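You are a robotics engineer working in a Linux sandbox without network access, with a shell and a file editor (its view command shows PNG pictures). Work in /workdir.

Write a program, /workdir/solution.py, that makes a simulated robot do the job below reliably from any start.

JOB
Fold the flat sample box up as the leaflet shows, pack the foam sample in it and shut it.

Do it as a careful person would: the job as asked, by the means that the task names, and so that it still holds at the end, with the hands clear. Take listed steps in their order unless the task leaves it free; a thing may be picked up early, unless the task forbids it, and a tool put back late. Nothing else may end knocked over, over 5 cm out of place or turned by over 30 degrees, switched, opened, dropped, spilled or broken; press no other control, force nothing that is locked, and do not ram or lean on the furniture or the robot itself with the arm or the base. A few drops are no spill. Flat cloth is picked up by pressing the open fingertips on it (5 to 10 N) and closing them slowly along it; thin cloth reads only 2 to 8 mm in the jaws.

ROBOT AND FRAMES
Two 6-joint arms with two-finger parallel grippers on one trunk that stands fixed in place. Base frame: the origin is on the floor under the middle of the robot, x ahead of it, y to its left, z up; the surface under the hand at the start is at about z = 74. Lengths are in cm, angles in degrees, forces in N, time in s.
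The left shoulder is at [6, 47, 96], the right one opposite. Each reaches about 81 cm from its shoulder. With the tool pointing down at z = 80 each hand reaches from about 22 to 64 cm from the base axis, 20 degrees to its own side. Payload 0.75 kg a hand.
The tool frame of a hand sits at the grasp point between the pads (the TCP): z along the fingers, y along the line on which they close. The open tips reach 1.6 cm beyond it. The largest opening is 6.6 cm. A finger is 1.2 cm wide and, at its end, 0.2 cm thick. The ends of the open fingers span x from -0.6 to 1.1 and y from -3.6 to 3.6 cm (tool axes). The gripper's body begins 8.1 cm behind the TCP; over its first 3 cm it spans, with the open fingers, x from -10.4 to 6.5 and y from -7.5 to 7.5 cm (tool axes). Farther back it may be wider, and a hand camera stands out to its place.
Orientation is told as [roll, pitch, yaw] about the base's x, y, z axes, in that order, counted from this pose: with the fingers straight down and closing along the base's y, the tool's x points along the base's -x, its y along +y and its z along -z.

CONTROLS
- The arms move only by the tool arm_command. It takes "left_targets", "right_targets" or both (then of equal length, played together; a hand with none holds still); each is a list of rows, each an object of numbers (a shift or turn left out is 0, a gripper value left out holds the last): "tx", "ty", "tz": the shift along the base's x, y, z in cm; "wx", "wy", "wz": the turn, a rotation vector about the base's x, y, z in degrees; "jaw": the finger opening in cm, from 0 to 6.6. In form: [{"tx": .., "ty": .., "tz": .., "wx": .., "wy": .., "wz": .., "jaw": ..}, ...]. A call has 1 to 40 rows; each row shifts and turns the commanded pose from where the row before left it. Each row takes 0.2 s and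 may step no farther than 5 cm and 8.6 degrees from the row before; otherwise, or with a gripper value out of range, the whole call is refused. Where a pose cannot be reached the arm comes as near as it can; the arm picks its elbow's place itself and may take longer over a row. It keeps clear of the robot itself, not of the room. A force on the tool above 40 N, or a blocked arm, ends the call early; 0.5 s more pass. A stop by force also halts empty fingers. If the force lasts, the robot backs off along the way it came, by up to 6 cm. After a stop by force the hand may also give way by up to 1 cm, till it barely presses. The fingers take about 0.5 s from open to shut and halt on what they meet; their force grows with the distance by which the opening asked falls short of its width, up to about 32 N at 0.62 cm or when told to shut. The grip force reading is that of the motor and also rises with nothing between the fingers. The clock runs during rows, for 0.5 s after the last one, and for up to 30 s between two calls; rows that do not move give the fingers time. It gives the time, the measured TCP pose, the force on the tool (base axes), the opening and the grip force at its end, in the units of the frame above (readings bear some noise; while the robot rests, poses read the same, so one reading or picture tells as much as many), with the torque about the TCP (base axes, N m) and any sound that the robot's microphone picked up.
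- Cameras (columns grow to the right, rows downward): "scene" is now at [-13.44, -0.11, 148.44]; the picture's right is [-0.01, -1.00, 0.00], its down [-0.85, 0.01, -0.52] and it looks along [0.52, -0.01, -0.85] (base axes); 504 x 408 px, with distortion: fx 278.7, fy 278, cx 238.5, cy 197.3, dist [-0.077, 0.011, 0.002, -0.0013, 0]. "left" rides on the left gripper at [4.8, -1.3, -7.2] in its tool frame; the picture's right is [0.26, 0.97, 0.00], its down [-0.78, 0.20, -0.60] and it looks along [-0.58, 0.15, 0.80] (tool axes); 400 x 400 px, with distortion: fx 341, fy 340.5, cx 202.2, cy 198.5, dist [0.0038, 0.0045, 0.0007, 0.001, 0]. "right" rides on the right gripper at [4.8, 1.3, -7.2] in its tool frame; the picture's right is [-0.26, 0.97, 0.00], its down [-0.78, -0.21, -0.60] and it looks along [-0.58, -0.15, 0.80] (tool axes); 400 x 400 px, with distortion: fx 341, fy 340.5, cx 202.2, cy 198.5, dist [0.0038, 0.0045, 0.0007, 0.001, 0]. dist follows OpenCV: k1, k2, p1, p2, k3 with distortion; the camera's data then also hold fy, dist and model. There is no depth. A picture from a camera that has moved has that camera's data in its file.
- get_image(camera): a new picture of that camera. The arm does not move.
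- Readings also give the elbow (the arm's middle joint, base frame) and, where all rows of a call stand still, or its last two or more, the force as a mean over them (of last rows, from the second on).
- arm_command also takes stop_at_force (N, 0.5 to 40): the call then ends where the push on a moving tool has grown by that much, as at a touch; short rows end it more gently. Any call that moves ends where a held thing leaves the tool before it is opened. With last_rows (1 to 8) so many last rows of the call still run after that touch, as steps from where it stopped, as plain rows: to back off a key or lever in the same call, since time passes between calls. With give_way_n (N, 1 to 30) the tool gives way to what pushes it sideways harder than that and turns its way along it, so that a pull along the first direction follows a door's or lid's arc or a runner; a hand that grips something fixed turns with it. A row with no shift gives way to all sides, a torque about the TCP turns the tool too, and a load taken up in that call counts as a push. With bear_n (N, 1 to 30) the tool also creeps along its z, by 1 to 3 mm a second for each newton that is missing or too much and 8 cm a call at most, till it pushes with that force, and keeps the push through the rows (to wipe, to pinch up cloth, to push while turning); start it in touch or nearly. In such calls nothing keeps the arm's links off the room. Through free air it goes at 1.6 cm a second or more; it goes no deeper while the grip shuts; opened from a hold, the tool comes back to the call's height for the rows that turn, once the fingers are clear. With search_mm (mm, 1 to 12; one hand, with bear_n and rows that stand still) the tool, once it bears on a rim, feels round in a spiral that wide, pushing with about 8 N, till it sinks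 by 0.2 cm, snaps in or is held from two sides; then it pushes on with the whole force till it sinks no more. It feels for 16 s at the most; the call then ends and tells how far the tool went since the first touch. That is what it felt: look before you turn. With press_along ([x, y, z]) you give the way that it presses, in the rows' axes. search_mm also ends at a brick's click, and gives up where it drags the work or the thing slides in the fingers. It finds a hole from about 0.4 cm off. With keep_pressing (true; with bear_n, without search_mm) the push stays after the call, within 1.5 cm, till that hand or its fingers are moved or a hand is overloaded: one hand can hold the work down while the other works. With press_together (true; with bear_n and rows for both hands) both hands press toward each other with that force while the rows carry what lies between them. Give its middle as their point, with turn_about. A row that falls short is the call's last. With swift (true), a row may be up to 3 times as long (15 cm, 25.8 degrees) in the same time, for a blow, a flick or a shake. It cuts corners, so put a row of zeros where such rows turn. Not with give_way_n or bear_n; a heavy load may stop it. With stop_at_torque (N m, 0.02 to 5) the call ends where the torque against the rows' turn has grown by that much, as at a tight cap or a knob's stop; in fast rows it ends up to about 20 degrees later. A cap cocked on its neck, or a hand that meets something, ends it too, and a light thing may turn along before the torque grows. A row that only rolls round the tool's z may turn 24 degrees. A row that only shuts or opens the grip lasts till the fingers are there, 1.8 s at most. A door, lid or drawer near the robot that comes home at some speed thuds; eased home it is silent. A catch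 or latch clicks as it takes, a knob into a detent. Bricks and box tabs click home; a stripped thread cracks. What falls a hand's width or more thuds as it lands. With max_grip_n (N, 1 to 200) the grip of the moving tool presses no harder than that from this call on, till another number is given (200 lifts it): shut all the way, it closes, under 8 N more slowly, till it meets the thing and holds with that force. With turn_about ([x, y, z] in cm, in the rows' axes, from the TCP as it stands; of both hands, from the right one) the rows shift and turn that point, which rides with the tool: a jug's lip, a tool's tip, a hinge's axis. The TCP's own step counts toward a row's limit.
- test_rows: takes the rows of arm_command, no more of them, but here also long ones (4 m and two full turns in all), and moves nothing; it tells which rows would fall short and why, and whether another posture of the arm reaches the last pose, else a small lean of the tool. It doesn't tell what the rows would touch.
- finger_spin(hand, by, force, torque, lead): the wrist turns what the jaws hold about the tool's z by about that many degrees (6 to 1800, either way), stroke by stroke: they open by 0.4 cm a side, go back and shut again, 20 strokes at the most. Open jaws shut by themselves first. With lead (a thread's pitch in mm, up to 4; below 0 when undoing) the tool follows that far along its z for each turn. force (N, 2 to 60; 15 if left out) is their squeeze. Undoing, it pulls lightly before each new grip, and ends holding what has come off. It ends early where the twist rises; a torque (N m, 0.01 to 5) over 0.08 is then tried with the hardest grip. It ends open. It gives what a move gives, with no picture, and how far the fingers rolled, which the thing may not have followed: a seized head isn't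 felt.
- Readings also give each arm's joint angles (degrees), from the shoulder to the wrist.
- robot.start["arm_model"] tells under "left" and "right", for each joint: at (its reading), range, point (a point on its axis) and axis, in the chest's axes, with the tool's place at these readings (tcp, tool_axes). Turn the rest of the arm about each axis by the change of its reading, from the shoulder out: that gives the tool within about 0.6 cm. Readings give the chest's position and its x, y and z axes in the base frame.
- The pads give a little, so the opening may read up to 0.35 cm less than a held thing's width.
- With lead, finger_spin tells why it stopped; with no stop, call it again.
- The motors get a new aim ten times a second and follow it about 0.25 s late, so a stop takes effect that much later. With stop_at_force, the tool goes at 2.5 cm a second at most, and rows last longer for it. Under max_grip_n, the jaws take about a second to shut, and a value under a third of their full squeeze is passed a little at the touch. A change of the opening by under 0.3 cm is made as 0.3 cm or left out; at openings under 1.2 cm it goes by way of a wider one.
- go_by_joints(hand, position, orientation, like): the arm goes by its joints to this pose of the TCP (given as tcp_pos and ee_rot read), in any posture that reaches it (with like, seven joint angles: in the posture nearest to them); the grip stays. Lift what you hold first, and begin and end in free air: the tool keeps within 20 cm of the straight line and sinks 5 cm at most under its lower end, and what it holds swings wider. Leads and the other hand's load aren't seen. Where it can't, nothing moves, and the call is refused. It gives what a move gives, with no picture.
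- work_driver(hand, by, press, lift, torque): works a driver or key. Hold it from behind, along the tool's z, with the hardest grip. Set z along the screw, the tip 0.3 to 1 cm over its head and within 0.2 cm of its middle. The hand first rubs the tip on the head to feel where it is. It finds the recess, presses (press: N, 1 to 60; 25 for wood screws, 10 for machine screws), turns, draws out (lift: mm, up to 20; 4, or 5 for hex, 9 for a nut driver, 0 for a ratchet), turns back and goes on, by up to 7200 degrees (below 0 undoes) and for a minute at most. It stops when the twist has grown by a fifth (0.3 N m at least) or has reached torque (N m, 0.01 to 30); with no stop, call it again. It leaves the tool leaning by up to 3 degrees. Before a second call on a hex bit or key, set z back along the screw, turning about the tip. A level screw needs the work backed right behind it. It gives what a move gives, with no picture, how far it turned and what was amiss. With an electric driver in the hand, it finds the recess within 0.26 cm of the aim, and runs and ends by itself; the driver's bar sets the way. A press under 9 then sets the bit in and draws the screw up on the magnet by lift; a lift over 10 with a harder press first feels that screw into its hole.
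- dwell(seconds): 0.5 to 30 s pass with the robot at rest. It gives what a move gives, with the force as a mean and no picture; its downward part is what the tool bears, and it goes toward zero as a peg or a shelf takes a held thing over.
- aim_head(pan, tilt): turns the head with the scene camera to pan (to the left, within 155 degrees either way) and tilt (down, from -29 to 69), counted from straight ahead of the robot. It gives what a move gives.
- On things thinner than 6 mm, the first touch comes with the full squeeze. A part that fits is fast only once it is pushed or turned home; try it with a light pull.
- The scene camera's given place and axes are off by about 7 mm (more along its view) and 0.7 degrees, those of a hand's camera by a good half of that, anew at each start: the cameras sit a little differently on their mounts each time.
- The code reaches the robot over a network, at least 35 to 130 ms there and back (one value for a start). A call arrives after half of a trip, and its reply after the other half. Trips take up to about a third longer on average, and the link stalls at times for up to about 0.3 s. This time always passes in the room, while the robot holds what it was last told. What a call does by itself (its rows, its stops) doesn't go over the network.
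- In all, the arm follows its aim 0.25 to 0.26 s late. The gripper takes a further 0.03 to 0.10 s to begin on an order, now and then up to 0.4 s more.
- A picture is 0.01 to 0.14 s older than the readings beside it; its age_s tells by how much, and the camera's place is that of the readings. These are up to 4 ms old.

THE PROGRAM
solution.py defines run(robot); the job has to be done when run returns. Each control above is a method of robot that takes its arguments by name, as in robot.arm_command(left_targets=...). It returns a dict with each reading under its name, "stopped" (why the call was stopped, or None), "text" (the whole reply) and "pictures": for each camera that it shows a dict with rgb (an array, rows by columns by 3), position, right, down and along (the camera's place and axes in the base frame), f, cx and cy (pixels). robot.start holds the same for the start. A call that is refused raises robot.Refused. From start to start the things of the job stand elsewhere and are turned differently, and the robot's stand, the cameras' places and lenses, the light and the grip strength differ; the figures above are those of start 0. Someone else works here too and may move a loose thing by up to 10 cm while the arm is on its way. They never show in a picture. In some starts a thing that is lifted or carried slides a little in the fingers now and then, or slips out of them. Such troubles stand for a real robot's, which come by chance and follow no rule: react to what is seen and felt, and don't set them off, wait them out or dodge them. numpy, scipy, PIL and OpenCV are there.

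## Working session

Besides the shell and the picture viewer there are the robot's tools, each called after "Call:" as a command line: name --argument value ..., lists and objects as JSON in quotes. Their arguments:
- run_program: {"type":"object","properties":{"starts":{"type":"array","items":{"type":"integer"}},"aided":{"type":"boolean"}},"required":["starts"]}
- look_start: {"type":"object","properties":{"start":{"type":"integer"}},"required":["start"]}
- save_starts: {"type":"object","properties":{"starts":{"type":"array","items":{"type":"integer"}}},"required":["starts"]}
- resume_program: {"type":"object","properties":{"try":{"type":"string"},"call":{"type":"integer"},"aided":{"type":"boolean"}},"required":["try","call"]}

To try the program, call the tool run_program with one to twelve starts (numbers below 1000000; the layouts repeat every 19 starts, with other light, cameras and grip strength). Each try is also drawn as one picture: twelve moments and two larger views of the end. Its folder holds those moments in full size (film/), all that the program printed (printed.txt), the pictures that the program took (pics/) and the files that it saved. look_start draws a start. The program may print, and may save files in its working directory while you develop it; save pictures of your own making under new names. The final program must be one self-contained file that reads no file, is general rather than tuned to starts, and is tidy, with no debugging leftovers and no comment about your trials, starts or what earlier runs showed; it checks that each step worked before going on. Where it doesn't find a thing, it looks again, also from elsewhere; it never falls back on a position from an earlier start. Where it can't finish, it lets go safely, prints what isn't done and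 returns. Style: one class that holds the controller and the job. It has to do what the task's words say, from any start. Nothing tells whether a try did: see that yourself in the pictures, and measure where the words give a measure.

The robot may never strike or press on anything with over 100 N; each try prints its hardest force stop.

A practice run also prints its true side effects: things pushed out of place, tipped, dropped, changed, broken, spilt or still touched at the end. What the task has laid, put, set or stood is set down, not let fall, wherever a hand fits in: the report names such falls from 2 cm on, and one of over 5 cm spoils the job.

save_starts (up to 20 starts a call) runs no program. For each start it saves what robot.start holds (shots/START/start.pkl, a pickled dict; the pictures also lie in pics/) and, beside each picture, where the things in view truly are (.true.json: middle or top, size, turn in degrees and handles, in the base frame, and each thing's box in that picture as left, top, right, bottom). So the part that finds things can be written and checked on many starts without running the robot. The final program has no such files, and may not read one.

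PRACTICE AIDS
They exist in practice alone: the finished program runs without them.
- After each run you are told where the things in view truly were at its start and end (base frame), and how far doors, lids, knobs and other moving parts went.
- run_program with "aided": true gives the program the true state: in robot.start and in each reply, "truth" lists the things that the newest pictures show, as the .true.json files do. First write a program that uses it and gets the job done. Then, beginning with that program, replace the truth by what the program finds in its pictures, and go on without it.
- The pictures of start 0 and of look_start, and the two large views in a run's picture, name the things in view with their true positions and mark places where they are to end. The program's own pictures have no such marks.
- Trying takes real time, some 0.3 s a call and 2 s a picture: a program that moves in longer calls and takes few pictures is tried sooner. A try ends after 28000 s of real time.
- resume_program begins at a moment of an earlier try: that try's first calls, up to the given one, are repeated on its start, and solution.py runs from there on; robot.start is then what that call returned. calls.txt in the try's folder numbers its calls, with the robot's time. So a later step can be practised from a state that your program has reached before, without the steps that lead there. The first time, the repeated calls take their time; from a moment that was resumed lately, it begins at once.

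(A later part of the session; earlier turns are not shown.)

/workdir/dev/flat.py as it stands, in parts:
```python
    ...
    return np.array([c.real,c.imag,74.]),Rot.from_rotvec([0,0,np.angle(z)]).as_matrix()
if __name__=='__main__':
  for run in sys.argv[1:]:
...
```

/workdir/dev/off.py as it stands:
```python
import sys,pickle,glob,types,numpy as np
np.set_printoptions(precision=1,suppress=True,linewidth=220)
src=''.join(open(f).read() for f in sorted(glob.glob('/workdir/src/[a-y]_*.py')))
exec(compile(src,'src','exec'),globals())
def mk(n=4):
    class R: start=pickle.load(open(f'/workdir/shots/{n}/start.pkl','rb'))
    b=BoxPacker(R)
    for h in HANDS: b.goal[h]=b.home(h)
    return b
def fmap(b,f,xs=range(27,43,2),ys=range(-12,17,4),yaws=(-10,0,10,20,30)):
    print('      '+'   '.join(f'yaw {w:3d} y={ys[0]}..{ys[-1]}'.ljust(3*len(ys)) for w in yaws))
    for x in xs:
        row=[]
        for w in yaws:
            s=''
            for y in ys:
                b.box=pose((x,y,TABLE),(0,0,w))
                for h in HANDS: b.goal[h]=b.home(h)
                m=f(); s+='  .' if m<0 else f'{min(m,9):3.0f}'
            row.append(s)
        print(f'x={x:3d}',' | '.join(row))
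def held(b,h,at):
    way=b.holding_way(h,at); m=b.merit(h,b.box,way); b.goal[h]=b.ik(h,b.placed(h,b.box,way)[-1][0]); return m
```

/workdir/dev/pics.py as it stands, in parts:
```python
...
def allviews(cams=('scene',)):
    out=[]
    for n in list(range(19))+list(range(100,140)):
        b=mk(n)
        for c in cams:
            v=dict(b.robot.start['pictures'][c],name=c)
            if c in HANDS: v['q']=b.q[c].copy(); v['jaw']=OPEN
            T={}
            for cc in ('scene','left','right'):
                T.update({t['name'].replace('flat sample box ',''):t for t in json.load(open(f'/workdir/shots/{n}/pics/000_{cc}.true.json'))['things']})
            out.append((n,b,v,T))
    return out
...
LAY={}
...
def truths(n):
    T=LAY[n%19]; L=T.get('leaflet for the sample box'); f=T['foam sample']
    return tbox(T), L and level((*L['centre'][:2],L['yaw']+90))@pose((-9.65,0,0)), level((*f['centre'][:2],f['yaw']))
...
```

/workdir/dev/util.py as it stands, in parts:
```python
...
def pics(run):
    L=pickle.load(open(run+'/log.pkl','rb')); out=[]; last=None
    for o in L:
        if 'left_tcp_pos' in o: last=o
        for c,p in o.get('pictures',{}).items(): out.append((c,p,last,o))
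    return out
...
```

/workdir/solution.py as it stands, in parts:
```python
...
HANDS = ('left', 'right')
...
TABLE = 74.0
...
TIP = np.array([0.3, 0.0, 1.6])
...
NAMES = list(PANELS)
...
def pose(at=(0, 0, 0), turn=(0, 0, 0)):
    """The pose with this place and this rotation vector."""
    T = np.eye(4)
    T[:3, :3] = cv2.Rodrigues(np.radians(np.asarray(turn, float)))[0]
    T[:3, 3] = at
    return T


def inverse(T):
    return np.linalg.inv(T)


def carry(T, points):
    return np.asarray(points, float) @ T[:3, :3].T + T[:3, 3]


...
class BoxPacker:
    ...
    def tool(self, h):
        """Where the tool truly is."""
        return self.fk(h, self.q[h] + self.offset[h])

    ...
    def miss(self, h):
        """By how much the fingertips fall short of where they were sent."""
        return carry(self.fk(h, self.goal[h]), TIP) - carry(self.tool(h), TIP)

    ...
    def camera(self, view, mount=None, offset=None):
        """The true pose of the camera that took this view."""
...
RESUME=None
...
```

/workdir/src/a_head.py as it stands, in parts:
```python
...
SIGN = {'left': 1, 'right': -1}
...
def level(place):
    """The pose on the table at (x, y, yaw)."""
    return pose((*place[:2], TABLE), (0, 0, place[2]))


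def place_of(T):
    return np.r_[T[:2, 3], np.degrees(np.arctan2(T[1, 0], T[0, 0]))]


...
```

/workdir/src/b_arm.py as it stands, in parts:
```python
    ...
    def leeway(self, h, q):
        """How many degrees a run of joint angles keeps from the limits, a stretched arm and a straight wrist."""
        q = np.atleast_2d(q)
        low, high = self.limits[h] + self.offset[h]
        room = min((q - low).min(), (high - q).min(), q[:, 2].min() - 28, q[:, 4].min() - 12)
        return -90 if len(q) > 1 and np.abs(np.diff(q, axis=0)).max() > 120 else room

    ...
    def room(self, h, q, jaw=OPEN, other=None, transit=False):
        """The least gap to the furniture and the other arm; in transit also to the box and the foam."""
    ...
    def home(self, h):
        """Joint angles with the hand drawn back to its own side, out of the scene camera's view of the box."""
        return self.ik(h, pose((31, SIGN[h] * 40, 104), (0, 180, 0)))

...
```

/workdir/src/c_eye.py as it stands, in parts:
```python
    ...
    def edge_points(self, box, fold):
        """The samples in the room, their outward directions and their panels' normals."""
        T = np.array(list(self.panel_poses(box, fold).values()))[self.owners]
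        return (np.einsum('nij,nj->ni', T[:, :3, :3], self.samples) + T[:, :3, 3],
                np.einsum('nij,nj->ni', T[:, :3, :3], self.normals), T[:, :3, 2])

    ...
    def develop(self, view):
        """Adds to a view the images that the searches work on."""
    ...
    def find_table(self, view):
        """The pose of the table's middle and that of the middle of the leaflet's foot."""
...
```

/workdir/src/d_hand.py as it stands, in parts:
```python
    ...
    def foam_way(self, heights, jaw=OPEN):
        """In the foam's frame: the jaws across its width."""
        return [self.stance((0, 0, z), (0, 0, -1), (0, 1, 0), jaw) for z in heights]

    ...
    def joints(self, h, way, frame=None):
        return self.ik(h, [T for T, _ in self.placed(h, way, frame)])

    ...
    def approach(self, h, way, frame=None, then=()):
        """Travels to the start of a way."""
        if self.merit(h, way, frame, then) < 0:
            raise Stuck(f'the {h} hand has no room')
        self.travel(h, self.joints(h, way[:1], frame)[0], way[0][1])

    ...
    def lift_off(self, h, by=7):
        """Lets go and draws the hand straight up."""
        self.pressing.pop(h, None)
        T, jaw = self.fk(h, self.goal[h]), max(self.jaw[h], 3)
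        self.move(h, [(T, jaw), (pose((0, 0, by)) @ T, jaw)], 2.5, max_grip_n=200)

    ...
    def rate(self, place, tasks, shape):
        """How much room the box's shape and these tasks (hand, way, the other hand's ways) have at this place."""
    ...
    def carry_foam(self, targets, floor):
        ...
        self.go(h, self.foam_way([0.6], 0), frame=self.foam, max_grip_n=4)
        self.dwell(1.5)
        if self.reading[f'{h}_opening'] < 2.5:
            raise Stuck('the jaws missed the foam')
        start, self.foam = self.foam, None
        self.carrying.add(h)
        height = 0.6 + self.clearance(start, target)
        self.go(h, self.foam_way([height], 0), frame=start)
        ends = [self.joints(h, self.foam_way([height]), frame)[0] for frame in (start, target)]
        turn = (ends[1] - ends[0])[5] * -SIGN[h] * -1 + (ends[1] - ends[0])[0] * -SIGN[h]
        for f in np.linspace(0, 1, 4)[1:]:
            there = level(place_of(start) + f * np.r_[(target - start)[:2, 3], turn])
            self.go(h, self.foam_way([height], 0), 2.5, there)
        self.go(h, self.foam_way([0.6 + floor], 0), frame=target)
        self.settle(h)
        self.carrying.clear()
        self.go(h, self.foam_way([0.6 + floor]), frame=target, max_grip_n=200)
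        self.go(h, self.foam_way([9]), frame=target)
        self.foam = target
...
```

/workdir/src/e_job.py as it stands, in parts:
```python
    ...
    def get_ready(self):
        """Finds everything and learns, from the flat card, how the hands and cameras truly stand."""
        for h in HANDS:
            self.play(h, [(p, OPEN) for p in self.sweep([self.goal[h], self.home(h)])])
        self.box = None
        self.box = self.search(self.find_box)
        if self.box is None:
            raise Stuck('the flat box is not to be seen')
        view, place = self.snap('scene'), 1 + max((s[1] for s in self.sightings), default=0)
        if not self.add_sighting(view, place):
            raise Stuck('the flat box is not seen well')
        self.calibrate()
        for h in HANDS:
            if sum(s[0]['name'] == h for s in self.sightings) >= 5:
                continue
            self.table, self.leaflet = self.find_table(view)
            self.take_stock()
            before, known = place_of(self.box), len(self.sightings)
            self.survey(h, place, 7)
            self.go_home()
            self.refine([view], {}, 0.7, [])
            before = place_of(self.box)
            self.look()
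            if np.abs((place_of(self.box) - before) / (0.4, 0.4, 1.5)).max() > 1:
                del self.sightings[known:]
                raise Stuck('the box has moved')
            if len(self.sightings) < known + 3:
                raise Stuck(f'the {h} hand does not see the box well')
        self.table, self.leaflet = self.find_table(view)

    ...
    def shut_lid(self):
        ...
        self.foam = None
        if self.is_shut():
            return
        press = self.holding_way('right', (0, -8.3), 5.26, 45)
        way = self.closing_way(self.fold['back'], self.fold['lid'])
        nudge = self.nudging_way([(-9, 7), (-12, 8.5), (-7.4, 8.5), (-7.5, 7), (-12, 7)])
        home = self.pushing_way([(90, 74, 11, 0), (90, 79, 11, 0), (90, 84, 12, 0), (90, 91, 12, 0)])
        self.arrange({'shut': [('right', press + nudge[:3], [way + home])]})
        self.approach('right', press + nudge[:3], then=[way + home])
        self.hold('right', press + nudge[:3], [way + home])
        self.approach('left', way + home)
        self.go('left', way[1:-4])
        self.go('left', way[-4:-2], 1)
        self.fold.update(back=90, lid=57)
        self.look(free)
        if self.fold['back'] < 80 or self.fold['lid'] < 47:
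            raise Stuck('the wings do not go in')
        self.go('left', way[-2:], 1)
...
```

View /workdir/start0/pics/000_scene.png

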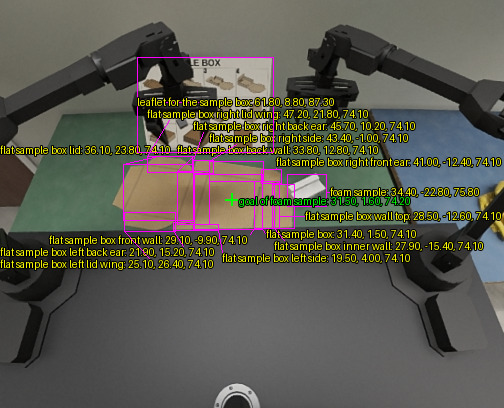

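```bash
cd /workdir; mkdir -p dev/old; mv dev/x[0-9]*.py dev/lib.py dev/e[123].py dev/old/ 2>/dev/null
cat > mk.sh <<'E'
#!/bin/bash
# mk.sh [checkpoint path under runs, without .pkl] [experiment]
cd /workdir
if [ -n "$1" ] && [ "$1" != "-" ]; then R="'$(ls /workdir/runs/$1.pkl)'"; else R=None; fi
(cat src/[a-y]_*.py; echo "RESUME=$R"; cat dev/harness.py; if [ -n "$2" ]; then cat dev/$2.py; fi) > solution.py
python3 -m py_compile solution.py
E
cat > dev/harness.py <<'E'

import pickle, time, traceback
np.set_printoptions(precision=1,suppress=True,linewidth=200)
STEPS=['get_ready','raise_sides','fold_ears','fold_front','prepare_lid','pack_foam','shut_lid']
STOP=None
class Halt(Exception): pass
def short(k): return ''.join(w[0] for w in k.split()) if ' ' in k else k
class Tap:
    def __init__(s,r,own): s.r=r; s.own=own; s.start=r.start; s.Refused=r.Refused
    def __getattr__(s,n):
        def f(**k):
            o=getattr(s.r,n)(**k); s.own.got(o,n); return o
        return f
class Dev(BoxPacker):
    def __init__(s,robot):
        s.n=0; s.T={}; s.log=[]; s.out=open('out.txt','w'); s.clock=0; s.txt=open('texts.txt','w'); s.fresh=set(); s.stage=0; s.tries={}; s.trace=[]
        s.got(robot.start,'start'); s.n=0
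        super().__init__(Tap(robot,s))
        if RESUME:
            s.__dict__.update(pickle.load(open(RESUME,'rb'))); s.tries={}
    def got(s,o,n):
        print(s.n+1,n,o.get('text','').split('truth')[0][:1500],file=s.txt,flush=True)
        s.n+=1; s.clock=o.get('clock',s.clock)
        for t in o.get('truth',[]): s.T[t['name'].replace('flat sample box ','')]=t
        s.fresh={t['name'].replace('flat sample box ','') for t in o.get('truth',[])}
        if o.get('stopped'): s.p(f' #{s.n} STOPPED',o['stopped'][:150])
        for l in re.findall('heard: (.*)',o.get('text','')): s.p(f' #{s.n} heard',l)
    def p(s,*a): print(*a,file=s.out,flush=True)
    def note(s,reading,moved=None,went=0):
        super().note(reading,moved,went)
        if moved and s.box is not None:
            import inspect
            s.trace.append(s.line_for('<'.join([f.function+':'+str(f.lineno) for f in inspect.stack(0)[1:9] if f.function not in('play','move','go','f','run','main')][:2]),moved))
    def snap(s,c):
        v=super().snap(c)
        s.log.append(dict(view={k:x for k,x in v.items() if k not in('cues','grey','blue')},n=s.n,eye=s.camera(v),truth=(s.true_box(),s.true_fold(),s.true_foam()) if s.T else None,box=s.box,fold=dict(s.fold),foam=s.foam,fresh=s.fresh,mount=s.mount[c].copy(),q=dict(s.q),offset=dict(s.offset)))
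        return v
    def mark(s,name):
        d={k:v for k,v in s.__dict__.items() if k not in('robot','out','log','txt','trace')}
        d['sightings']=[({k:x for k,x in v.items() if k not in('cues','grey','blue','rgb')},*r) for v,*r in s.sightings]
        pickle.dump(d,open(f'ck_{name}.pkl','wb')); s.p(f'== {name} call {s.n} t={s.clock:.0f} cpu={time.process_time():.0f}')
    TN={'front':'front wall','top':'wall top','inner':'inner wall','back':'back wall','lid':'lid','flap':'lid flap'}
    for e,f in (('far','right'),('near','left')):
        TN.update({f'{e} side':f'{f} side',f'{e} front ear':f'{f} front ear',f'{e} back ear':f'{f} back ear',f'{e} wing':f'{f} lid wing'})
    def true_fold(s): return {n:float(s.T[s.TN[n]]['now']) if n in s.TN and s.TN[n] in s.T else 0.0 for n in NAMES}
    def true_foam(s):
        f=s.T.get('foam sample'); return f and level((*f['centre'][:2],f['yaw']))
    def true_box(s):
        ref={'front wall':(0,-9.05),'back wall':(0,8.85),'left side':(-9.62,-.115),'right side':(9.62,-.115)}
        k=[n for n in ref if n in s.T and n in s.fresh]
        if len(k)<2: return None
        A=np.array([ref[n] for n in k])@[1,1j]; P=np.array([s.T[n]['pivot'][:2] for n in k])@[1,1j]
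        z=((P-P.mean())*np.conj(A-A.mean())).sum(); z/=abs(z); c=P.mean()-z*A.mean()
        return pose((c.real,c.imag,TABLE),(0,0,np.degrees(np.angle(z))))
    def line_for(s,tag,*hands):
        b=s.true_box(); t=s.T.get('flat sample box',{})
        return ' '.join(map(str,[f'#{s.n} {tag}',*[f"{h[0]}:{carry(inverse(s.box)@s.tool(h),TIP)} miss{s.miss(h)} j{s.reading[h+'_opening']}" for h in hands],
            '' if b is None else place_of(b),*(['tilt',t.get('tilt')] if t.get('tilt') else []),
            ' '.join(f"{short(k)}={v:.0f}" for k,v in s.true_fold().items() if abs(v)>.7)]))
    def brief(s,tag,*hands): s.p(s.line_for(tag,*hands))
    def track(s,views,free):
        r=super().track(views,free); l=s.log[-len(views)]; tr=l['truth']; l['fit']=(s.box,dict(s.fold)); l['free']=free
        s.p(f' #{s.n} look {r[0]}/{r[1]}',place_of(s.box),*([f'err{place_of(s.box)-place_of(tr[0])}'] if tr and tr[0] is not None else []),
            *[f'{short(k)}={s.fold[k]:.0f}'+(f'({tr[1][k]:.0f})' if tr else '') for k in NAMES if k in free or tr and abs(tr[1][k]-s.fold[k])>8])
        return r
    def take_stock(s,*a,**k):
        super().take_stock(*a,**k); t=s.true_foam()
        if s.foam is None or t is not None and np.linalg.norm((s.foam-t)[:2,3])>1: s.p('  foam',None if s.foam is None else place_of(s.foam),'true',None if t is None else place_of(t))
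    def calibrate(s):
        f=super().calibrate(); s.cal=f.cost; return f
    def let_go(s):
        s.p('  LET GO',*traceback.format_exc().strip().split('\n')[-1:]); super().let_go()
    def arrange(s,*a,**k):
        t=time.process_time(); r=super().arrange(*a,**k); s.p(' arranged',r,f'{time.process_time()-t:.0f}s'); return r
    def drag(s,place,*a,**k): s.p(' drag to',place); return super().drag(place,*a,**k)
    def carry_foam(s,targets,*a,**k):
        s.p(' carry foam',place_of(s.foam),'to',place_of(targets[0]) if targets else None); return super().carry_foam(targets,*a,**k)
def wrap(i,name):
    def f(s):
        if i<s.stage: return
        if name==STOP: s.mark(name); raise Halt
        s.stage=i; k=s.tries[name]=s.tries.get(name,0)+1
        s.mark(name+('' if k==1 else str(k))); getattr(BoxPacker,name)(s)
        if i==0: s.p(' sightings',[sum(x[0]['name']==h for x in s.sightings) for h in HANDS],f'cost {s.cal:.0f}',*s.offset.values(),'table',place_of(s.table),'leaflet',s.leaflet is not None and place_of(s.leaflet))
        s.stage=i+1
    setattr(Dev,name,f)
for i,name in enumerate(STEPS): wrap(i,name)
def main(d): d.run()
def run(robot):
    d=Dev(robot)
    try: main(d)
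    except Halt: pass
    except Exception: d.p(traceback.format_exc()); print('EXC')
    finally:
        pickle.dump(d.log,open('log.pkl','wb')); open('trace.txt','w').write('\n'.join(d.trace)); d.p('end',d.n,d.clock,f'cpu={time.process_time():.0f}')
        if d.T: d.brief('final')
E
cat > o.sh <<'E'
#!/bin/bash
# o.sh [run number]
n=${1:-$(ls /workdir/runs | tail -1 | cut -c1-3)}
for r in /workdir/runs/$n*; do echo "--- $r"; cat $r/out.txt | sed 's/  */ /g; s/\[ /[/g; s/ \]/]/g; s/\. / /g; s/\.\]/]/g'; done; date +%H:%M
E
./mk.sh; ls runs | tail -15
cat > /tmp/p1.py <<'E'
exec(open('/workdir/dev/pics.py').read())
import time
TB=[(44.5,8,0),(53,18,2),(47.5,16,0),(43,14,0),(53.5,4.5,0),(45,27,-1),(43.5,22,0),(46.5,25,3),(43,24.5,42.5),(50.5,12.5,-1),(48.5,25.5,0),(55.5,24.5,-1)]
for n in range(19):
    bx,L,f=truths(n); print(n,place_of(bx),None if L is None else place_of(L),place_of(f),place_of(inverse(bx)@f), [ (k,v.get('centre'),v.get('yaw')) for k,v in LAY[n].items() if 'box' not in k and 'foam' not in k])
E
python3 /tmp/p1.py
```

```text
057_start4
058_start4
059_start4
060_start19
060_start20
060_start21
060_start22
060_start23
060_start24
060_start25
060_start26
060_start27
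060_start28
060_start29
060_start30
0 [ 31.4   1.5 -12. ] [52.2  9.1 -2. ] [ 34.4 -22.8 118. ] [  8.  -23.1 130. ] [('inside', None, -12.0), ('back wall', [33.8, 12.8, 74.1], None), ('right back ear', [45.7, 10.2, 74.1], None), ('right side', [43.4, -1.0, 74.1], None), ('left back ear', [21.9, 15.2, 74.1], None), ('left side', [19.5, 4.0, 74.1], None), ('lid', [36.1, 23.8, 74.1], None), ('front wall', [29.1, -9.9, 74.1], None), ('inner wall', [27.9, -15.4, 74.1], None), ('wall top', [28.5, -12.6, 74.1], None), ('right lid wing', [47.2, 21.8, 74.1], None), ('right front ear', [41.0, -12.4, 74.1], None), ('left lid wing', [25.1, 26.4, 74.1], None), ('lid flap', [38.3, 34.3, 74.1], None)]
1 [40.9 18.4 31. ] [61.2 26.7  2. ] [ 46. -14. -79.] [ -12.3  -30.4 -110. ] [('inside', None, 31.0), ('left front ear', [36.6, 2.1, 74.1], None), ('inner wall', [49.8, 3.7, 74.1], None), ('back wall', [34.9, 28.3, 74.1], None), ('right back ear', [45.4, 34.5, 74.1], None), ('wall top', [48.4, 6.1, 74.1], None), ('left side', [30.5, 12.1, 74.1], None), ('front wall', [46.9, 8.5, 74.1], None), ('right side', [51.4, 24.7, 74.1], None), ('lid', [29.1, 37.9, 74.1], None), ('right lid wing', [38.6, 44.1, 74.1], None), ('left back ear', [24.6, 21.9, 74.1], None), ('left lid wing', [19.2, 32.3, 74.1], None), ('lid flap', [23.5, 47.1, 74.1], None)]
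2 [30.5  9.8  8. ] [54.1 20.2 -3. ] [ 43.5 -16.6 -27. ] [  9.2 -28.  -35. ] [('inside', None, 8.0), ('back wall', [28.9, 21.3, 74.1], None), ('inner wall', [32.8, -7.2, 74.1], None), ('right back ear', [41.0, 22.9, 74.1], None), ('wall top', [32.5, -4.4, 74.1], None), ('right side', [42.6, 11.5, 74.1], None), ('front wall', [32.1, -1.6, 74.1], None), ('lid', [27.4, 32.4, 74.1], None), ('right lid wing', [38.6, 34.3, 74.1], None), ('right front ear', [44.1, -0.1, 74.1], None), ('lid flap', [25.9, 43.1, 74.1], None)]
3 [32.1  6.4 14. ] [50.2  8.6 -2. ] [  33.4  -19.2 -160. ] [  -4.9  -25.2 -174. ] [('inside', None, 14.0), ('right back ear', [41.2, 20.4, 74.1], None), ('back wall', [29.4, 17.6, 74.1], None), ('right side', [44.0, 9.2, 74.1], None), ('right lid wing', [37.6, 31.5, 74.1], None), ('lid', [26.7, 28.5, 74.1], None), ('inner wall', [36.1, -10.3, 74.1], None), ('wall top', [35.5, -7.6, 74.1], None), ('front wall', [34.8, -4.9, 74.1], None), ('left front ear', [23.0, -7.8, 74.1], None), ('right front ear', [46.7, -2.1, 74.1], None), ('left side', [20.2, 3.5, 74.1], None), ('lid flap', [24.2, 39.0, 74.1], None)]
4 [36.2  4.1 10. ] None [ 36.8 -24.4  47. ] [ -4.4 -28.2  37. ] [('inside', None, 10.0), ('inner wall', [39.2, -12.8, 74.1], None), ('wall top', [38.7, -10.0, 74.1], None), ('left front ear', [26.2, -9.5, 74.1], None), ('front wall', [38.2, -7.3, 74.1], None), ('left side', [24.2, 2.0, 74.1], None), ('left back ear', [22.2, 13.3, 74.1], None), ('back wall', [34.1, 15.5, 74.1], None), ('right front ear', [50.2, -5.2, 74.1], None), ('left lid wing', [20.9, 24.9, 74.1], None), ('lid', [32.1, 26.5, 74.1], None), ('right side', [48.2, 6.3, 74.1], None), ('right back ear', [46.1, 17.6, 74.1], None), ('right lid wing', [43.2, 28.9, 74.1], None), ('lid flap', [30.2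, 37.2, 74.1], None)]
5 [32.  28.4 -6. ] [51.7 32.  -5. ] [ 38.2  -4.1 107. ] [  9.6 -31.7 113. ] [('inside', None, -6.0), ('inner wall', [30.3, 11.3, 74.1], None), ('wall top', [30.6, 14.1, 74.1], None), ('back wall', [33.2, 40.0, 74.1], None), ('front wall', [30.9, 16.9, 74.1], None), ('right back ear', [45.3, 38.7, 74.1], None), ('lid', [34.3, 51.1, 74.1], None), ('right lid wing', [45.6, 50.4, 74.1], None), ('right front ear', [43.0, 15.6, 74.1], None), ('right side', [44.2, 27.2, 74.1], None), ('left back ear', [21.1, 41.1, 74.1], None), ('left lid wing', [23.1, 52.6, 74.1], None), ('lid flap', [35.4, 61.8, 74.1], None), ('left side', [19.9, 29.7, 74.1], None), ('yellow t-shirt', [25.9, -68.9, 77.5], None)]
6 [27.3 14.5 10. ] [50.5 25.1 -4. ] [  35.4  -12.2 -176. ] [  3.3 -27.7 174. ] [('inside', None, 10.0), ('inner wall', [30.2, -2.4, 74.1], None), ('wall top', [29.8, 0.3, 74.1], None), ('right back ear', [37.3, 27.9, 74.1], None), ('front wall', [29.3, 3.1, 74.1], None), ('right lid wing', [34.5, 39.3, 74.1], None), ('right front ear', [41.3, 5.1, 74.1], None), ('right side', [39.3, 16.6, 74.1], None), ('back wall', [25.3, 25.9, 74.1], None), ('lid', [23.4, 37.0, 74.1], None), ('lid flap', [21.6, 47.6, 74.1], None), ('yellow t-shirt', [25.9, -73.9, 77.5], None)]
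7 [34.3 19.  17. ] [55.5 31.7  7. ] [  37.7   -7.3 -173. ] [ -4.4 -26.1 170. ] [('inside', None, 17.0), ('left front ear', [26.0, 4.3, 74.1], None), ('back wall', [30.9, 30.1, 74.1], None), ('inner wall', [39.3, 2.6, 74.1], None), ('wall top', [38.5, 5.2, 74.1], None), ('right side', [45.9, 22.6, 74.1], None), ('right back ear', [42.5, 33.6, 74.1], None), ('front wall', [37.7, 7.9, 74.1], None), ('left side', [22.6, 15.4, 74.1], None), ('lid', [27.6, 40.8, 74.1], None), ('right front ear', [49.3, 11.4, 74.1], None), ('right lid wing', [38.3, 44.5, 74.1], None), ('lid flap', [24.4, 51.1, 74.1], None), ('yellow t-shirt', [30.9, -68.9, 77.5], None)]
8 [35.4 11.3 61. ] [54.3 26.7 46. ] [ 56.3  -8.9 170. ] [ -7.5 -28.1 109. ] [('inside', None, 61.0), ('right side', [41.3, 21.9, 74.1], None), ('right back ear', [31.3, 27.5, 74.1], None), ('right front ear', [51.5, 16.2, 74.1], None), ('left side', [29.4, 0.6, 74.1], None), ('left front ear', [39.6, -5.0, 74.1], None), ('right lid wing', [20.7, 32.4, 74.1], None), ('back wall', [25.3, 16.9, 74.1], None), ('front wall', [45.5, 5.6, 74.1], None), ('wall top', [48.0, 4.3, 74.1], None), ('inner wall', [50.4, 2.9, 74.1], None), ('lid', [15.5, 22.3, 74.1], None)]
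9 [35.4 13.5  2. ] [54.9 18.3  3. ] [  39.8  -20.  -135. ] [   3.2  -33.6 -137. ] [('inside', None, 2.0), ('right back ear', [47.2, 25.4, 74.1], None), ('back wall', [35.0, 25.1, 74.1], None), ('right lid wing', [46.0, 37.0, 74.1], None), ('lid', [34.7, 36.3, 74.1], None), ('right side', [47.6, 13.9, 74.1], None), ('inner wall', [36.0, -3.7, 74.1], None), ('left back ear', [22.9, 24.6, 74.1], None), ('wall top', [35.9, -0.9, 74.1], None), ('left lid wing', [23.4, 36.3, 74.1], None), ('left side', [23.2, 13.1, 74.1], None), ('front wall', [35.8, 1.9, 74.1], None), ('lid flap', [34.3, 47.1, 74.1], None), ('left front ear', [23.6, 1.5, 74.1], None), ('right front ear', [48.0, 2.3, 74.1], None)]
10 [32.6 22.8 12. ] [57.7 20.3  3. ] [39.5 -5.1 98. ] [  0.9 -28.7  86. ] [('yellow t-shirt', [30.9, -68.9, 77.5], None), ('inside', None, 12.0), ('right back ear', [42.0, 36.7, 74.1], None), ('back wall', [30.1, 34.1, 74.1], None), ('right lid wing', [38.7, 47.9, 74.1], None), ('lid', [27.7, 45.1, 74.1], None), ('right side', [44.5, 25.5, 74.1], None), ('lid flap', [25.4, 55.6, 74.1], None), ('left side', [20.7, 20.2, 74.1], None), ('right front ear', [47.0, 14.1, 74.1], None), ('front wall', [35.1, 11.5, 74.1], None), ('wall top', [35.7, 8.8, 74.1], None), ('left front ear', [23.2, 8.9, 74.1], None)]
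11 [45.9 21.3  2. ] None [  44.    -7.2 -152. ] [  -2.9  -28.4 -154. ] [('inside', None, 2.0), ('left back ear', [33.3, 32.3, 74.1], None), ('back wall', [45.4, 32.9, 74.1], None), ('left side', [33.7, 20.8, 74.1], None), ('left lid wing', [33.6, 43.9, 74.1], None), ('lid', [44.9, 44.1, 74.1], None), ('right back ear', [57.6, 33.3, 74.1], None), ('right side', [58.1, 21.8, 74.1], None), ('left front ear', [34.2, 9.1, 74.1], None), ('right lid wing', [56.2, 44.9, 74.1], None), ('front wall', [46.4, 9.7, 74.1], None), ('lid flap', [44.5, 54.8, 74.1], None), ('wall top', [46.5, 6.9, 74.1], None), ('inner wall', [46.7, 4.1, 74.1], None), ('yellow t-shirt', [40.9, -68.9, 77.5], None)]
12 [ 29.6  12.5 -10. ] [51.3 12.8  2. ] [ 33.2 -11.8 -87. ] [  7.8 -23.3 -77. ] []
13 [40.2 16.4 -3. ] None [ 46.  -15.2  17. ] [  7.4 -31.3  20. ] []
14 [39.9 11.2  6. ] [55.9 31.6 -2. ] [  37.8  -12.  -169. ] [  -4.5  -22.9 -175. ] []
15 [35.2 24.2 -8. ] [55.5 25.   1. ] [ 35.6  -9.3 -56. ] [  5.1 -33.1 -48. ] []
16 [26.9  8.  30. ] [51.  19.9  0. ] [ 38.3 -15.2  40. ] [ -1.7 -25.8  10. ] []
17 [35.8  1.5 15. ] [55.8 15.8  5. ] [  33.1  -18.4 -139. ] [  -7.8  -18.5 -154. ] []
18 [46.6  9.   2. ] None [ 50.  -20.4  99. ] [  2.4 -29.5  97. ] []
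```

```bash
cd /workdir; cat > dev/plan.py <<'E'
exec(open('/workdir/dev/pics.py').read())
import time
TB=[(44.5,8,0),(53,18,2),(47.5,16,0),(43,14,0),(53.5,4.5,0),(45,27,-1),(43.5,22,0),(46.5,25,3),(43,24.5,42.5),(50.5,12.5,-1),(48.5,25.5,0),(55.5,24.5,-1)]
def setup(n,cls=BoxPacker):
    class R: start=pickle.load(open(f'/workdir/shots/{n}/start.pkl','rb'))
    b=cls(R)
    for h in HANDS: b.goal[h]=b.home(h)
    b.box,L,b.foam=truths(n)
    v=b.develop(dict(R.start['pictures']['scene'],name='scene'))
    t,l=b.find_table(v)
    b.table=level(TB[n]) if n<12 else t
    b.leaflet=L if L is not None else (l if l is not None else b.table@level((8,5,0))@pose((0,0,-TABLE)))
    return b
class Sim(BoxPacker):
    """No robot: motions only check their ways."""
    notes=None
    def say(s,*a): print('   ',*a)
    def play(s,h,steps,**o):
        q=np.array([p for p,_ in steps]); lw=s.leeway(h,q); rm=min(s.room(h,p,j) for p,j in steps)
        if lw<1 or rm<0.5:
            import inspect
            s.say('!!',h,f'leeway {lw:.0f} room {rm:.1f}',[f.function+':'+str(f.lineno) for f in inspect.stack(0)[1:6] if f.function not in('move','go')])
        s.goal[h],s.jaw[h]=steps[-1]; s.q[h]=s.goal[h]; s.rows=getattr(s,'rows',0)+len(steps)
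        s.reading=dict(s.reading); s.reading[h+'_opening']=4 if o.get('max_grip_n')==4 else .6
    def dwell(s,t): pass
    def look(s,free=None,hand=None):
        if hand: s.fold[list(free)[0]]=18
        for k in free or {}:
            if 'wing' in k and s.fold[k]>50: s.fold[k]=90
    def take_stock(s,free=None): pass
    def snap(s,c): return None
    def foam_stayed(s): return True
    def fit_foam(s,v,f): return f
    def drag(s,place,*a,**k):
        super().drag(place,*a,**k); s.say('drag to',place,'got',place_of(s.box))
    def carry_foam(s,t,*a,**k):
        f=s.foam; super().carry_foam(t,*a,**k); s.say('foam',place_of(f),'->',place_of(s.foam))
    def arrange(s,o,*a,**k):
        t=time.process_time(); r=super().arrange(o,*a,**k)
        s.say('arranged',r,place_of(s.box),f'rate {s.rate(place_of(s.box),o[r],s.edge_points(np.eye(4),s.fold)[0][::3]):.1f} {time.process_time()-t:.0f}s'); return r
    def let_go(s):
        import traceback; s.say(traceback.format_exc()[-500:]); raise SystemExit
if __name__=='__main__':
  for n in map(int,sys.argv[1:]):
    b=setup(n,Sim); print(n,place_of(b.box),'table',place_of(b.table),'leaflet',place_of(b.leaflet),'foam',place_of(b.foam),flush=True)
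    try:
        for st in (b.raise_sides,b.fold_ears,b.fold_front,b.prepare_lid,b.pack_foam,b.shut_lid): st()
        print('    rows',b.rows)
    except Stuck as e:
        import traceback; print('    STUCK',st.__name__,e,[f'{f.name}:{f.lineno}' for f in traceback.extract_tb(e.__traceback__)])
E
time python3 dev/plan.py 4
```

```text
4 [36.2  4.1 10. ] table [53.5  4.5  0. ] leaflet [61.   7.  -2.5] foam [ 36.8 -24.4  47. ]
    arranged ('far side', 'left', 4.5, 5) [36.2  4.1 10. ] rate 2.2 0s
    drag to [39.2  3.8 10. ] got [39.2  3.7 10. ]
    arranged ('near side', 'right', -4.5, 12) [39.2  3.7 10. ] rate 3.5 1s
    arranged back [39.2  3.7 10. ] rate 3.4 0s
    foam [ 36.8 -24.4  47. ] -> [ 38. -29.  90.]
    drag to [38.  2. -3.] got [38.  2. -3.]
    arranged front [38.  2. -3.] rate 1.7 1s
    foam [ 38. -29.  90.] -> [ 32. -35. 135.]
    arranged front [38.  2. -3.] rate 2.5 1s
    arranged lid [38.  2. -3.] rate 3.1 0s
    foam [ 32. -35. 135.] -> [38.   2.3 87. ]
    arranged shut [38.  2. -3.] rate 3.5 0s
    rows 2099
real	0m6.794s
user	0m6.832s
sys	0m0.133s
```

```bash
cd /workdir; (python3 dev/plan.py 0 1 2 3 5 6 7 8 9 > /tmp/pa.txt 2>&1 &) ; python3 dev/plan.py 10 11 12 13 14 15 16 17 18 > /tmp/pb.txt 2>&1; sleep 10; cat /tmp/pa.txt /tmp/pb.txt | sed 's/  */ /g; s/\[ /[/g; s/ \]/]/g; s/\. / /g; s/\.\]/]/g'
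```

```text
0 [31.4 1.5 -12] table [44.5 8 0] leaflet [52.2 9.1 -2] foam [34.4 -22.8 118]
 foam [34.4 -22.8 118] -> [26 -32 135]
 arranged ('far side', 'right', -4.5, 5) [31.4 1.5 -12] rate 3.0 2s
 drag to [38 -5.5 12] got [38 -5.5 12]
 arranged ('near side', 'right', -4.5, 5) [38 -5.5 12] rate 2.9 1s
 drag to [34 2.5 -5] got [34 2.5 -5]
 arranged back [34 2.5 -5] rate 3.0 0s
 drag to [34 2 -1] got [34 2 -1]
 arranged front [34 2 -1] rate 1.7 1s
 arranged front [34 2 -1] rate 2.5 0s
 drag to [36.8 2.5 -3] got [36.8 2.5 -3]
 arranged lid [36.8 2.5 -3] rate 1.9 1s
 foam [26 -32 135] -> [36.8 2.8 177]
 arranged shut [36.8 2.5 -3] rate 3.5 0s
 rows 2197
1 [40.9 18.4 31] table [53 18 2] leaflet [61.2 26.7 2] foam [46 -14 -79]
 foam [46 -14 -79] -> [38 -29 -90]
 !! left leeway -0 room 4.2 ['lift_off:1107', 'drag:1218', 'drag:35', 'arrange:1191']
 drag to [39.2 4.5 31] got [40.2 12.8 31]
 STUCK raise_sides the left hand has no room ['<module>:47', 'raise_sides:1371', 'arrange:39', 'arrange:1191', 'drag:35', 'drag:1215', 'hold:1086', 'approach:1062']
2 [30.5 9.8 8] table [47.5 16 0] leaflet [54.1 20.2 -3] foam [43.5 -16.6 -27]
 arranged ('far side', 'left', 4.5, 5) [30.5 9.8 8] rate 2.7 0s
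 foam [43.5 -16.6 -27] -> [53 -20 -90]
 drag to [38.6 7.5 12] got [38.6 7.5 12]
 arranged ('near side', 'right', -4.5, 12) [38.6 7.5 12] rate 3.5 3s
 arranged back [38.6 7.5 12] rate 3.3 0s
 drag to [38 2 -3] got [38 2 -3]
 arranged front [38 2 -3] rate 1.7 0s
 arranged front [38 2 -3] rate 2.3 0s
 drag to [37.4 11.2 -3] got [37.4 11.2 -3]
 arranged lid [37.4 11.2 -3] rate 2.2 1s
 STUCK pack_foam no hand can carry the foam ['<module>:47', 'pack_foam:1568', 'carry_foam:37', 'carry_foam:1264']
3 [32.1 6.4 14] table [43 14 0] leaflet [50.2 8.6 -2] foam [33.4 -19.2 -160]
 foam [33.4 -19.2 -160] -> [26 -26 135]
 drag to [29.4 6.2 14] got [29.4 6.2 14]
 arranged ('far side', 'left', 0, 12) [29.4 6.2 14] rate 3.5 3s
 foam [26 -26 135] -> [26 -38 135]
 drag to [38 -10.5 12] got [35.4 -5.5 12.6]
 drag to [37.9 -16.7 18.6] got [36.4 -10 15]
 drag to [36.4 -13.7 25] got [36.4 -13.7 25]
 arranged ('near side', 'right', -4.5, 5) [36.4 -13.7 25] rate 3.5 6s
 drag to [33.4 2.5 -3] got [33.4 2.5 -3]
 arranged back [33.4 2.5 -3] rate 2.0 1s
 drag to [34 4.5 -1] got [34 4.5 -1]
 arranged front [34 4.5 -1] rate 1.5 1s
 arranged front [34 4.5 -1] rate 2.5 0s
 drag to [36.1 11.2 -3] got [36.1 11.2 -3]
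 arranged lid [36.1 11.2 -3] rate 1.3 1s
 STUCK pack_foam no hand can carry the foam ['<module>:47', 'pack_foam:1568', 'carry_foam:37', 'carry_foam:1264']
5 [32 28.4 -6] table [45 27 -1] leaflet [51.7 32 -5] foam [38.2 -4.1 107]
 foam [38.2 -4.1 107] -> [53 -14 45]
 drag to [29.4 20 -6] got [29.4 20 -6]
 arranged ('far side', 'left', 4.5, 5) [29.4 20 -6] rate 3.4 3s
 foam [53 -14 45] -> [59 -23 45]
 drag to [38 7 28] got [38 7 28]
 arranged ('near side', 'left', 0, 12) [38 7 28] rate 3.5 4s
 arranged back [38 7 28] rate 1.8 0s
 drag to [35.9 2 5] got [35.9 2 5]
 arranged front [35.9 2 5] rate 1.7 1s
 arranged front [35.9 2 5] rate 2.5 0s
 drag to [34 5 -3] got [34 5 -3]
 STUCK prepare_lid there is no room to work ['<module>:47', 'prepare_lid:1505', 'arrange:39', 'arrange:1196']
6 [27.3 14.5 10] table [43.5 22 0] leaflet [50.5 25.1 -4] foam [35.4 -12.2 -176]
 foam [35.4 -12.2 -176] -> [26 -23 135]
 arranged ('far side', 'left', 0, 12) [27.3 14.5 10] rate 2.4 1s
 drag to [38 -0.5 26] got [38 -0.5 26]
 arranged ('near side', 'left', 0, 12) [38 -0.5 26] rate 3.3 1s
 arranged back [38 -0.5 26] rate 1.5 0s
 foam [26 -23 135] -> [26 -29 135]
 drag to [37.8 -3 17] got [37.8 -3 17]
 arranged front [37.8 -3 17] rate 1.7 2s
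 drag to [38 -1.8 12] got [38 -1.7 12]
 arranged front [38 -1.7 12] rate 2.5 1s
 drag to [34.6 13.8 -3] got [34.6 13.8 -3]
 STUCK prepare_lid there is no room to work ['<module>:47', 'prepare_lid:1505', 'arrange:39', 'arrange:1196']
7 [34.3 19 17] table [46.5 25 3] leaflet [55.5 31.7 7] foam [37.7 -7.3 -173]
 foam [37.7 -7.3 -173] -> [29 -23 180]
 arranged ('far side', 'left', 0, 12) [34.3 19 17] rate 3.3 2s
 drag to [38.6 11.2 16] got [38.6 11.3 16]
 arranged ('near side', 'right', -4.5, 12) [38.6 11.3 16] rate 3.5 1s
 arranged back [38.6 11.3 16] rate 2.5 0s
 drag to [38 2 -3] got [38 2 -3]
 arranged front [38 2 -3] rate 1.7 1s
 foam [29 -23 180] -> [29 -29 -90]
 arranged front [38 2 -3] rate 2.5 2s
 drag to [35.2 0 -3] got [35.3 0 -3]
 arranged lid [35.3 0 -3] rate 0.4 1s
 foam [29 -29 -90] -> [35.3 0.3 -3]
 arranged shut [35.3 0 -3] rate 3.5 0s
 rows 2211
8 [35.4 11.3 61] table [43 24.5 42.5] leaflet [54.3 26.7 46] foam [56.3 -8.9 170]
 STUCK raise_sides no hand can carry the foam ['<module>:47', 'raise_sides:1371', 'arrange:39', 'arrange:1189', 'park_foam:1254', 'carry_foam:37', 'carry_foam:1264']
9 [35.4 13.5 2] table [50.5 12.5 -1] leaflet [54.9 18.3 3] foam [39.8 -20 -135]
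 arranged ('far side', 'left', 0, 12) [35.4 13.5 2] rate 2.2 0s
 drag to [39.2 11.2 8] got [39.2 11.2 8]
 arranged ('near side', 'right', -4.5, 5) [39.2 11.2 8] rate 3.5 1s
 arranged back [39.2 11.2 8] rate 2.7 0s
 foam [39.8 -20 -135] -> [32 -29 -45]
 drag to [38 2 -3] got [38 2 -3]
 arranged front [38 2 -3] rate 1.7 2s
 arranged front [38 2 -3] rate 2.1 0s
 drag to [36.8 10 -3] got [36.8 10 -3]
 arranged lid [36.8 10 -3] rate 1.9 1s
 STUCK pack_foam no hand can carry the foam ['<module>:47', 'pack_foam:1568', 'carry_foam:37', 'carry_foam:1264']
10 [32.6 22.8 12] table [48.5 25.5 0] leaflet [57.7 20.3 3] foam [39.5 -5.1 98]
 foam [39.5 -5.1 98] -> [53 -17 90]
 arranged ('far side', 'left', 4.5, 12) [32.6 22.8 12] rate 3.0 1s
 drag to [38.6 11.2 12] got [38.6 11.2 12]
 arranged ('near side', 'right', -4.5, 12) [38.6 11.2 12] rate 3.5 1s
 arranged back [38.6 11.2 12] rate 3.3 0s
 foam [53 -17 90] -> [59 -23 90]
 drag to [38 2 -3] got [38 2 -3]
 arranged front [38 2 -3] rate 1.7 2s
 arranged front [38 2 -3] rate 2.5 0s
 drag to [37.4 11.2 -3] got [37.4 11.2 -3]
 arranged lid [37.4 11.2 -3] rate 2.4 1s
 STUCK pack_foam no hand can carry the foam ['<module>:47', 'pack_foam:1568', 'carry_foam:37', 'carry_foam:1264']
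11 [45.9 21.3 2] table [55.5 24.5 -1] leaflet [65.5 23.5 2] foam [44 -7.2 -152]
 foam [44 -7.2 -152] -> [59 -23 -90]
 drag to [43 17.5 2] got [43 17.5 2]
 arranged ('far side', 'left', 4.5, 12) [43 17.5 2] rate 3.5 3s
 arranged ('near side', 'left', 4.5, 12) [43 17.5 2] rate 3.5 0s
 drag to [40.5 12 1] got [40.5 12 1]
 arranged back [40.5 12 1] rate 3.4 0s
 drag to [38 2 -3] got [38 2 -3]
 arranged front [38 2 -3] rate 1.7 0s
 arranged front [38 2 -3] rate 2.5 0s
 arranged lid [38 2 -3] rate 3.1 0s
 foam [59 -23 -90] -> [38 2.3 -3]
 arranged shut [38 2 -3] rate 3.5 0s
 rows 2200
12 [29.6 12.5 -10] table [42.5 22 -1] leaflet [51.3 12.8 2] foam [33.2 -11.8 -87]
 foam [33.2 -11.8 -87] -> [29 -23 -45]
 arranged ('far side', 'left', 4.5, 5) [29.6 12.5 -10] rate 2.5 1s
 foam [29 -23 -45] -> [53 -32 0]
 drag to [38.6 -6.8 12] got [35.9 -1 5.4]
 drag to [38.6 -6.8 12] got [37 -3.3 8]
 drag to [38.6 -6.8 12] got [37.7 -4.7 9.6]
 arranged ('near side', 'right', -4.5, 5) [37.7 -4.7 9.6] rate 2.2 7s
 drag to [34 -3 -3] got [34 -3 -3]
 arranged back [34 -3 -3] rate 2.5 0s
 arranged front [34 -3 -3] rate 1.4 0s
 arranged front [34 -3 -3] rate 2.3 0s
 drag to [35.2 4.5 -3] got [35.2 4.5 -3]
 arranged lid [35.2 4.5 -3] rate 0.4 1s
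 !! left leeway 28 room 0.3 ['roll:1140', 'prepare_lid:1515', '<module>:47']
 STUCK pack_foam no hand can carry the foam ['<module>:47', 'pack_foam:1568', 'carry_foam:37', 'carry_foam:1264']
13 [40.2 16.4 -3] table [52.5 16 -1] leaflet [60 11 -3] foam [46 -15.2 17]
 arranged ('near side', 'left', 4.5, 12) [40.2 16.4 -3] rate 3.5 0s
 arranged ('far side', 'left', 4.5, 12) [40.2 16.4 -3] rate 2.6 0s
 drag to [40.5 12.5 -3] got [40.5 12.5 -3]
 arranged back [40.5 12.5 -3] rate 3.4 0s
 foam [46 -15.2 17] -> [56 -23 0]
 drag to [38 2 -3] got [38 2 -3]
 arranged front [38 2 -3] rate 1.7 2s
 arranged front [38 2 -3] rate 2.5 0s
 arranged lid [38 2 -3] rate 3.1 0s
 foam [56 -23 0] -> [38 2.3 -3]
 arranged shut [38 2 -3] rate 3.5 0s
 rows 2147
14 [39.9 11.2 6] table [48.5 23 0.5] leaflet [55.9 31.6 -2] foam [37.8 -12 -169]
 foam [37.8 -12 -169] -> [29 -23 180]
 drag to [34.6 11.2 6] got [34.6 11.2 6]
 arranged ('far side', 'left', 4.5, 5) [34.6 11.2 6] rate 3.5 3s
 drag to [39.9 11.2 6] got [39.9 11.2 6]
 arranged ('near side', 'left', 0, 12) [39.9 11.2 6] rate 3.5 1s
 arranged back [39.9 11.2 6] rate 2.7 0s
 drag to [38 2 -3] got [38 2 -3]
 arranged front [38 2 -3] rate 1.7 1s
 foam [29 -23 180] -> [29 -29 -90]
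 arranged front [38 2 -3] rate 2.5 1s
 drag to [36.1 12.5 -3] got [36.1 12.5 -3]
 arranged lid [36.1 12.5 -3] rate 1.3 1s
 STUCK pack_foam no hand can carry the foam ['<module>:47', 'pack_foam:1568', 'carry_foam:37', 'carry_foam:1264']
15 [35.2 24.2 -8] table [46 20.5 -1] leaflet [55.5 25 1] foam [35.6 -9.3 -56]
 foam [35.6 -9.3 -56] -> [50 -14 -135]
 arranged ('far side', 'left', 0, 12) [35.2 24.2 -8] rate 3.0 2s
 drag to [39.2 11.2 8] got [39.2 11.2 8]
 arranged ('near side', 'right', -4.5, 5) [39.2 11.2 8] rate 3.5 1s
 arranged back [39.2 11.2 8] rate 3.4 0s
 foam [50 -14 -135] -> [59 -23 -90]
 drag to [38 2 -3] got [38 2 -3]
 arranged front [38 2 -3] rate 1.7 2s
 arranged front [38 2 -3] rate 2.5 0s
 drag to [35.9 -3.8 -3] got [35.9 -3.8 -3]
 arranged lid [35.9 -3.8 -3] rate 0.5 1s
 foam [59 -23 -90] -> [35.9 -3.5 -3]
 arranged shut [35.9 -3.8 -3] rate 3.5 0s
 rows 2278
16 [26.9 8 30] table [45.5 14.5 3.5] leaflet [51 19.9 0] foam [38.3 -15.2 40]
 foam [38.3 -15.2 40] -> [29 -29 0]
 drag to [31.2 -0.5 30] got [31.3 -0.5 30]
 arranged ('far side', 'left', 4.5, 5) [31.3 -0.5 30] rate 2.8 3s
 drag to [38.6 -0.5 10] got [36.4 -0.5 16]
 foam [29 -29 0] -> [29 -35 0]
 drag to [38.6 -6.8 12] got [37.3 -3 14.4]
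 drag to [38.6 -6.8 12] got [38.6 -6.7 12]
 arranged ('near side', 'right', -4.5, 5) [38.6 -6.7 12] rate 3.5 6s
 drag to [33.4 -2.5 -5] got [33.4 -2.5 -5]
 arranged back [33.4 -2.5 -5] rate 2.3 1s
 drag to [33.4 -3 3] got [33.4 -3 3]
 arranged front [33.4 -3 3] rate 1.7 1s
 arranged front [33.4 -3 3] rate 2.3 0s
 drag to [35.9 12.5 -3] got [35.9 12.5 -3]
 arranged lid [35.9 12.5 -3] rate 0.9 1s
 STUCK pack_foam no hand can carry the foam ['<module>:47', 'pack_foam:1568', 'carry_foam:37', 'carry_foam:1264']
17 [35.8 1.5 15] table [49 12 0.5] leaflet [55.8 15.8 5] foam [33.1 -18.4 -139]
 foam [33.1 -18.4 -139] -> [32 -29 180]
 arranged ('far side', 'left', 4.5, 5) [35.8 1.5 15] rate 3.5 1s
 drag to [38 2 28] got [38 2 28]
 arranged ('near side', 'left', 0, 12) [38 2 28] rate 3.5 1s
 drag to [38 2.5 10] got [38 2.5 10]
 arranged back [38 2.5 10] rate 3.4 0s
 drag to [38 2 -3] got [38 2 -3]
 arranged front [38 2 -3] rate 1.7 1s
 arranged front [38 2 -3] rate 2.4 0s
 drag to [37.4 10 -3] got [37.4 10 -3]
 arranged lid [37.4 10 -3] rate 2.5 1s
 STUCK pack_foam no hand can carry the foam ['<module>:47', 'pack_foam:1568', 'carry_foam:37', 'carry_foam:1264']
18 [46.6 9 2] table [48.5 10.5 -4] leaflet [63.5 2 5] foam [50 -20.4 99]
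 arranged ('near side', 'left', 4.5, 5) [46.6 9 2] rate 2.0 0s
 drag to [40.5 10 2] got [40.5 10 2]
 arranged ('far side', 'left', 4.5, 5) [40.5 10 2] rate 3.5 1s
 arranged back [40.5 10 2] rate 3.4 0s
 foam [50 -20.4 99] -> [56 -23 90]
 drag to [38 2 -3] got [38 2 -3]
 arranged front [38 2 -3] rate 1.7 2s
 arranged front [38 2 -3] rate 2.5 0s
 arranged lid [38 2 -3] rate 3.1 0s
 foam [56 -23 90] -> [38 2.3 87]
 arranged shut [38 2 -3] rate 3.5 0s
 rows 2115
```

```bash
cd /workdir; python3 - <<'E'
import re
p='src/d_hand.py'; s=open(p).read()
s=s.replace("""        ends = [self.joints(h, self.foam_way([height]), frame)[0] for frame in (start, target)]
        turn = (ends[1] - ends[0])[5] * -SIGN[h] * -1 + (ends[1] - ends[0])[0] * -SIGN[h]
""","""        change = self.joints(h, self.foam_way([height]), target)[0] - self.goal[h]
        turn = SIGN[h] * (change[5] - change[0])
""")
open(p,'w').write(s)
p='src/e_job.py'; s=open(p).read()
s=s.replace("            before, known = place_of(self.box), len(self.sightings)\n","            known = len(self.sightings)\n")
s=s.replace("        self.approach('right', press + nudge[:3], then=[way + home])\n","")
open(p,'w').write(s)
E
./mk.sh
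```

```text
(no output)
```

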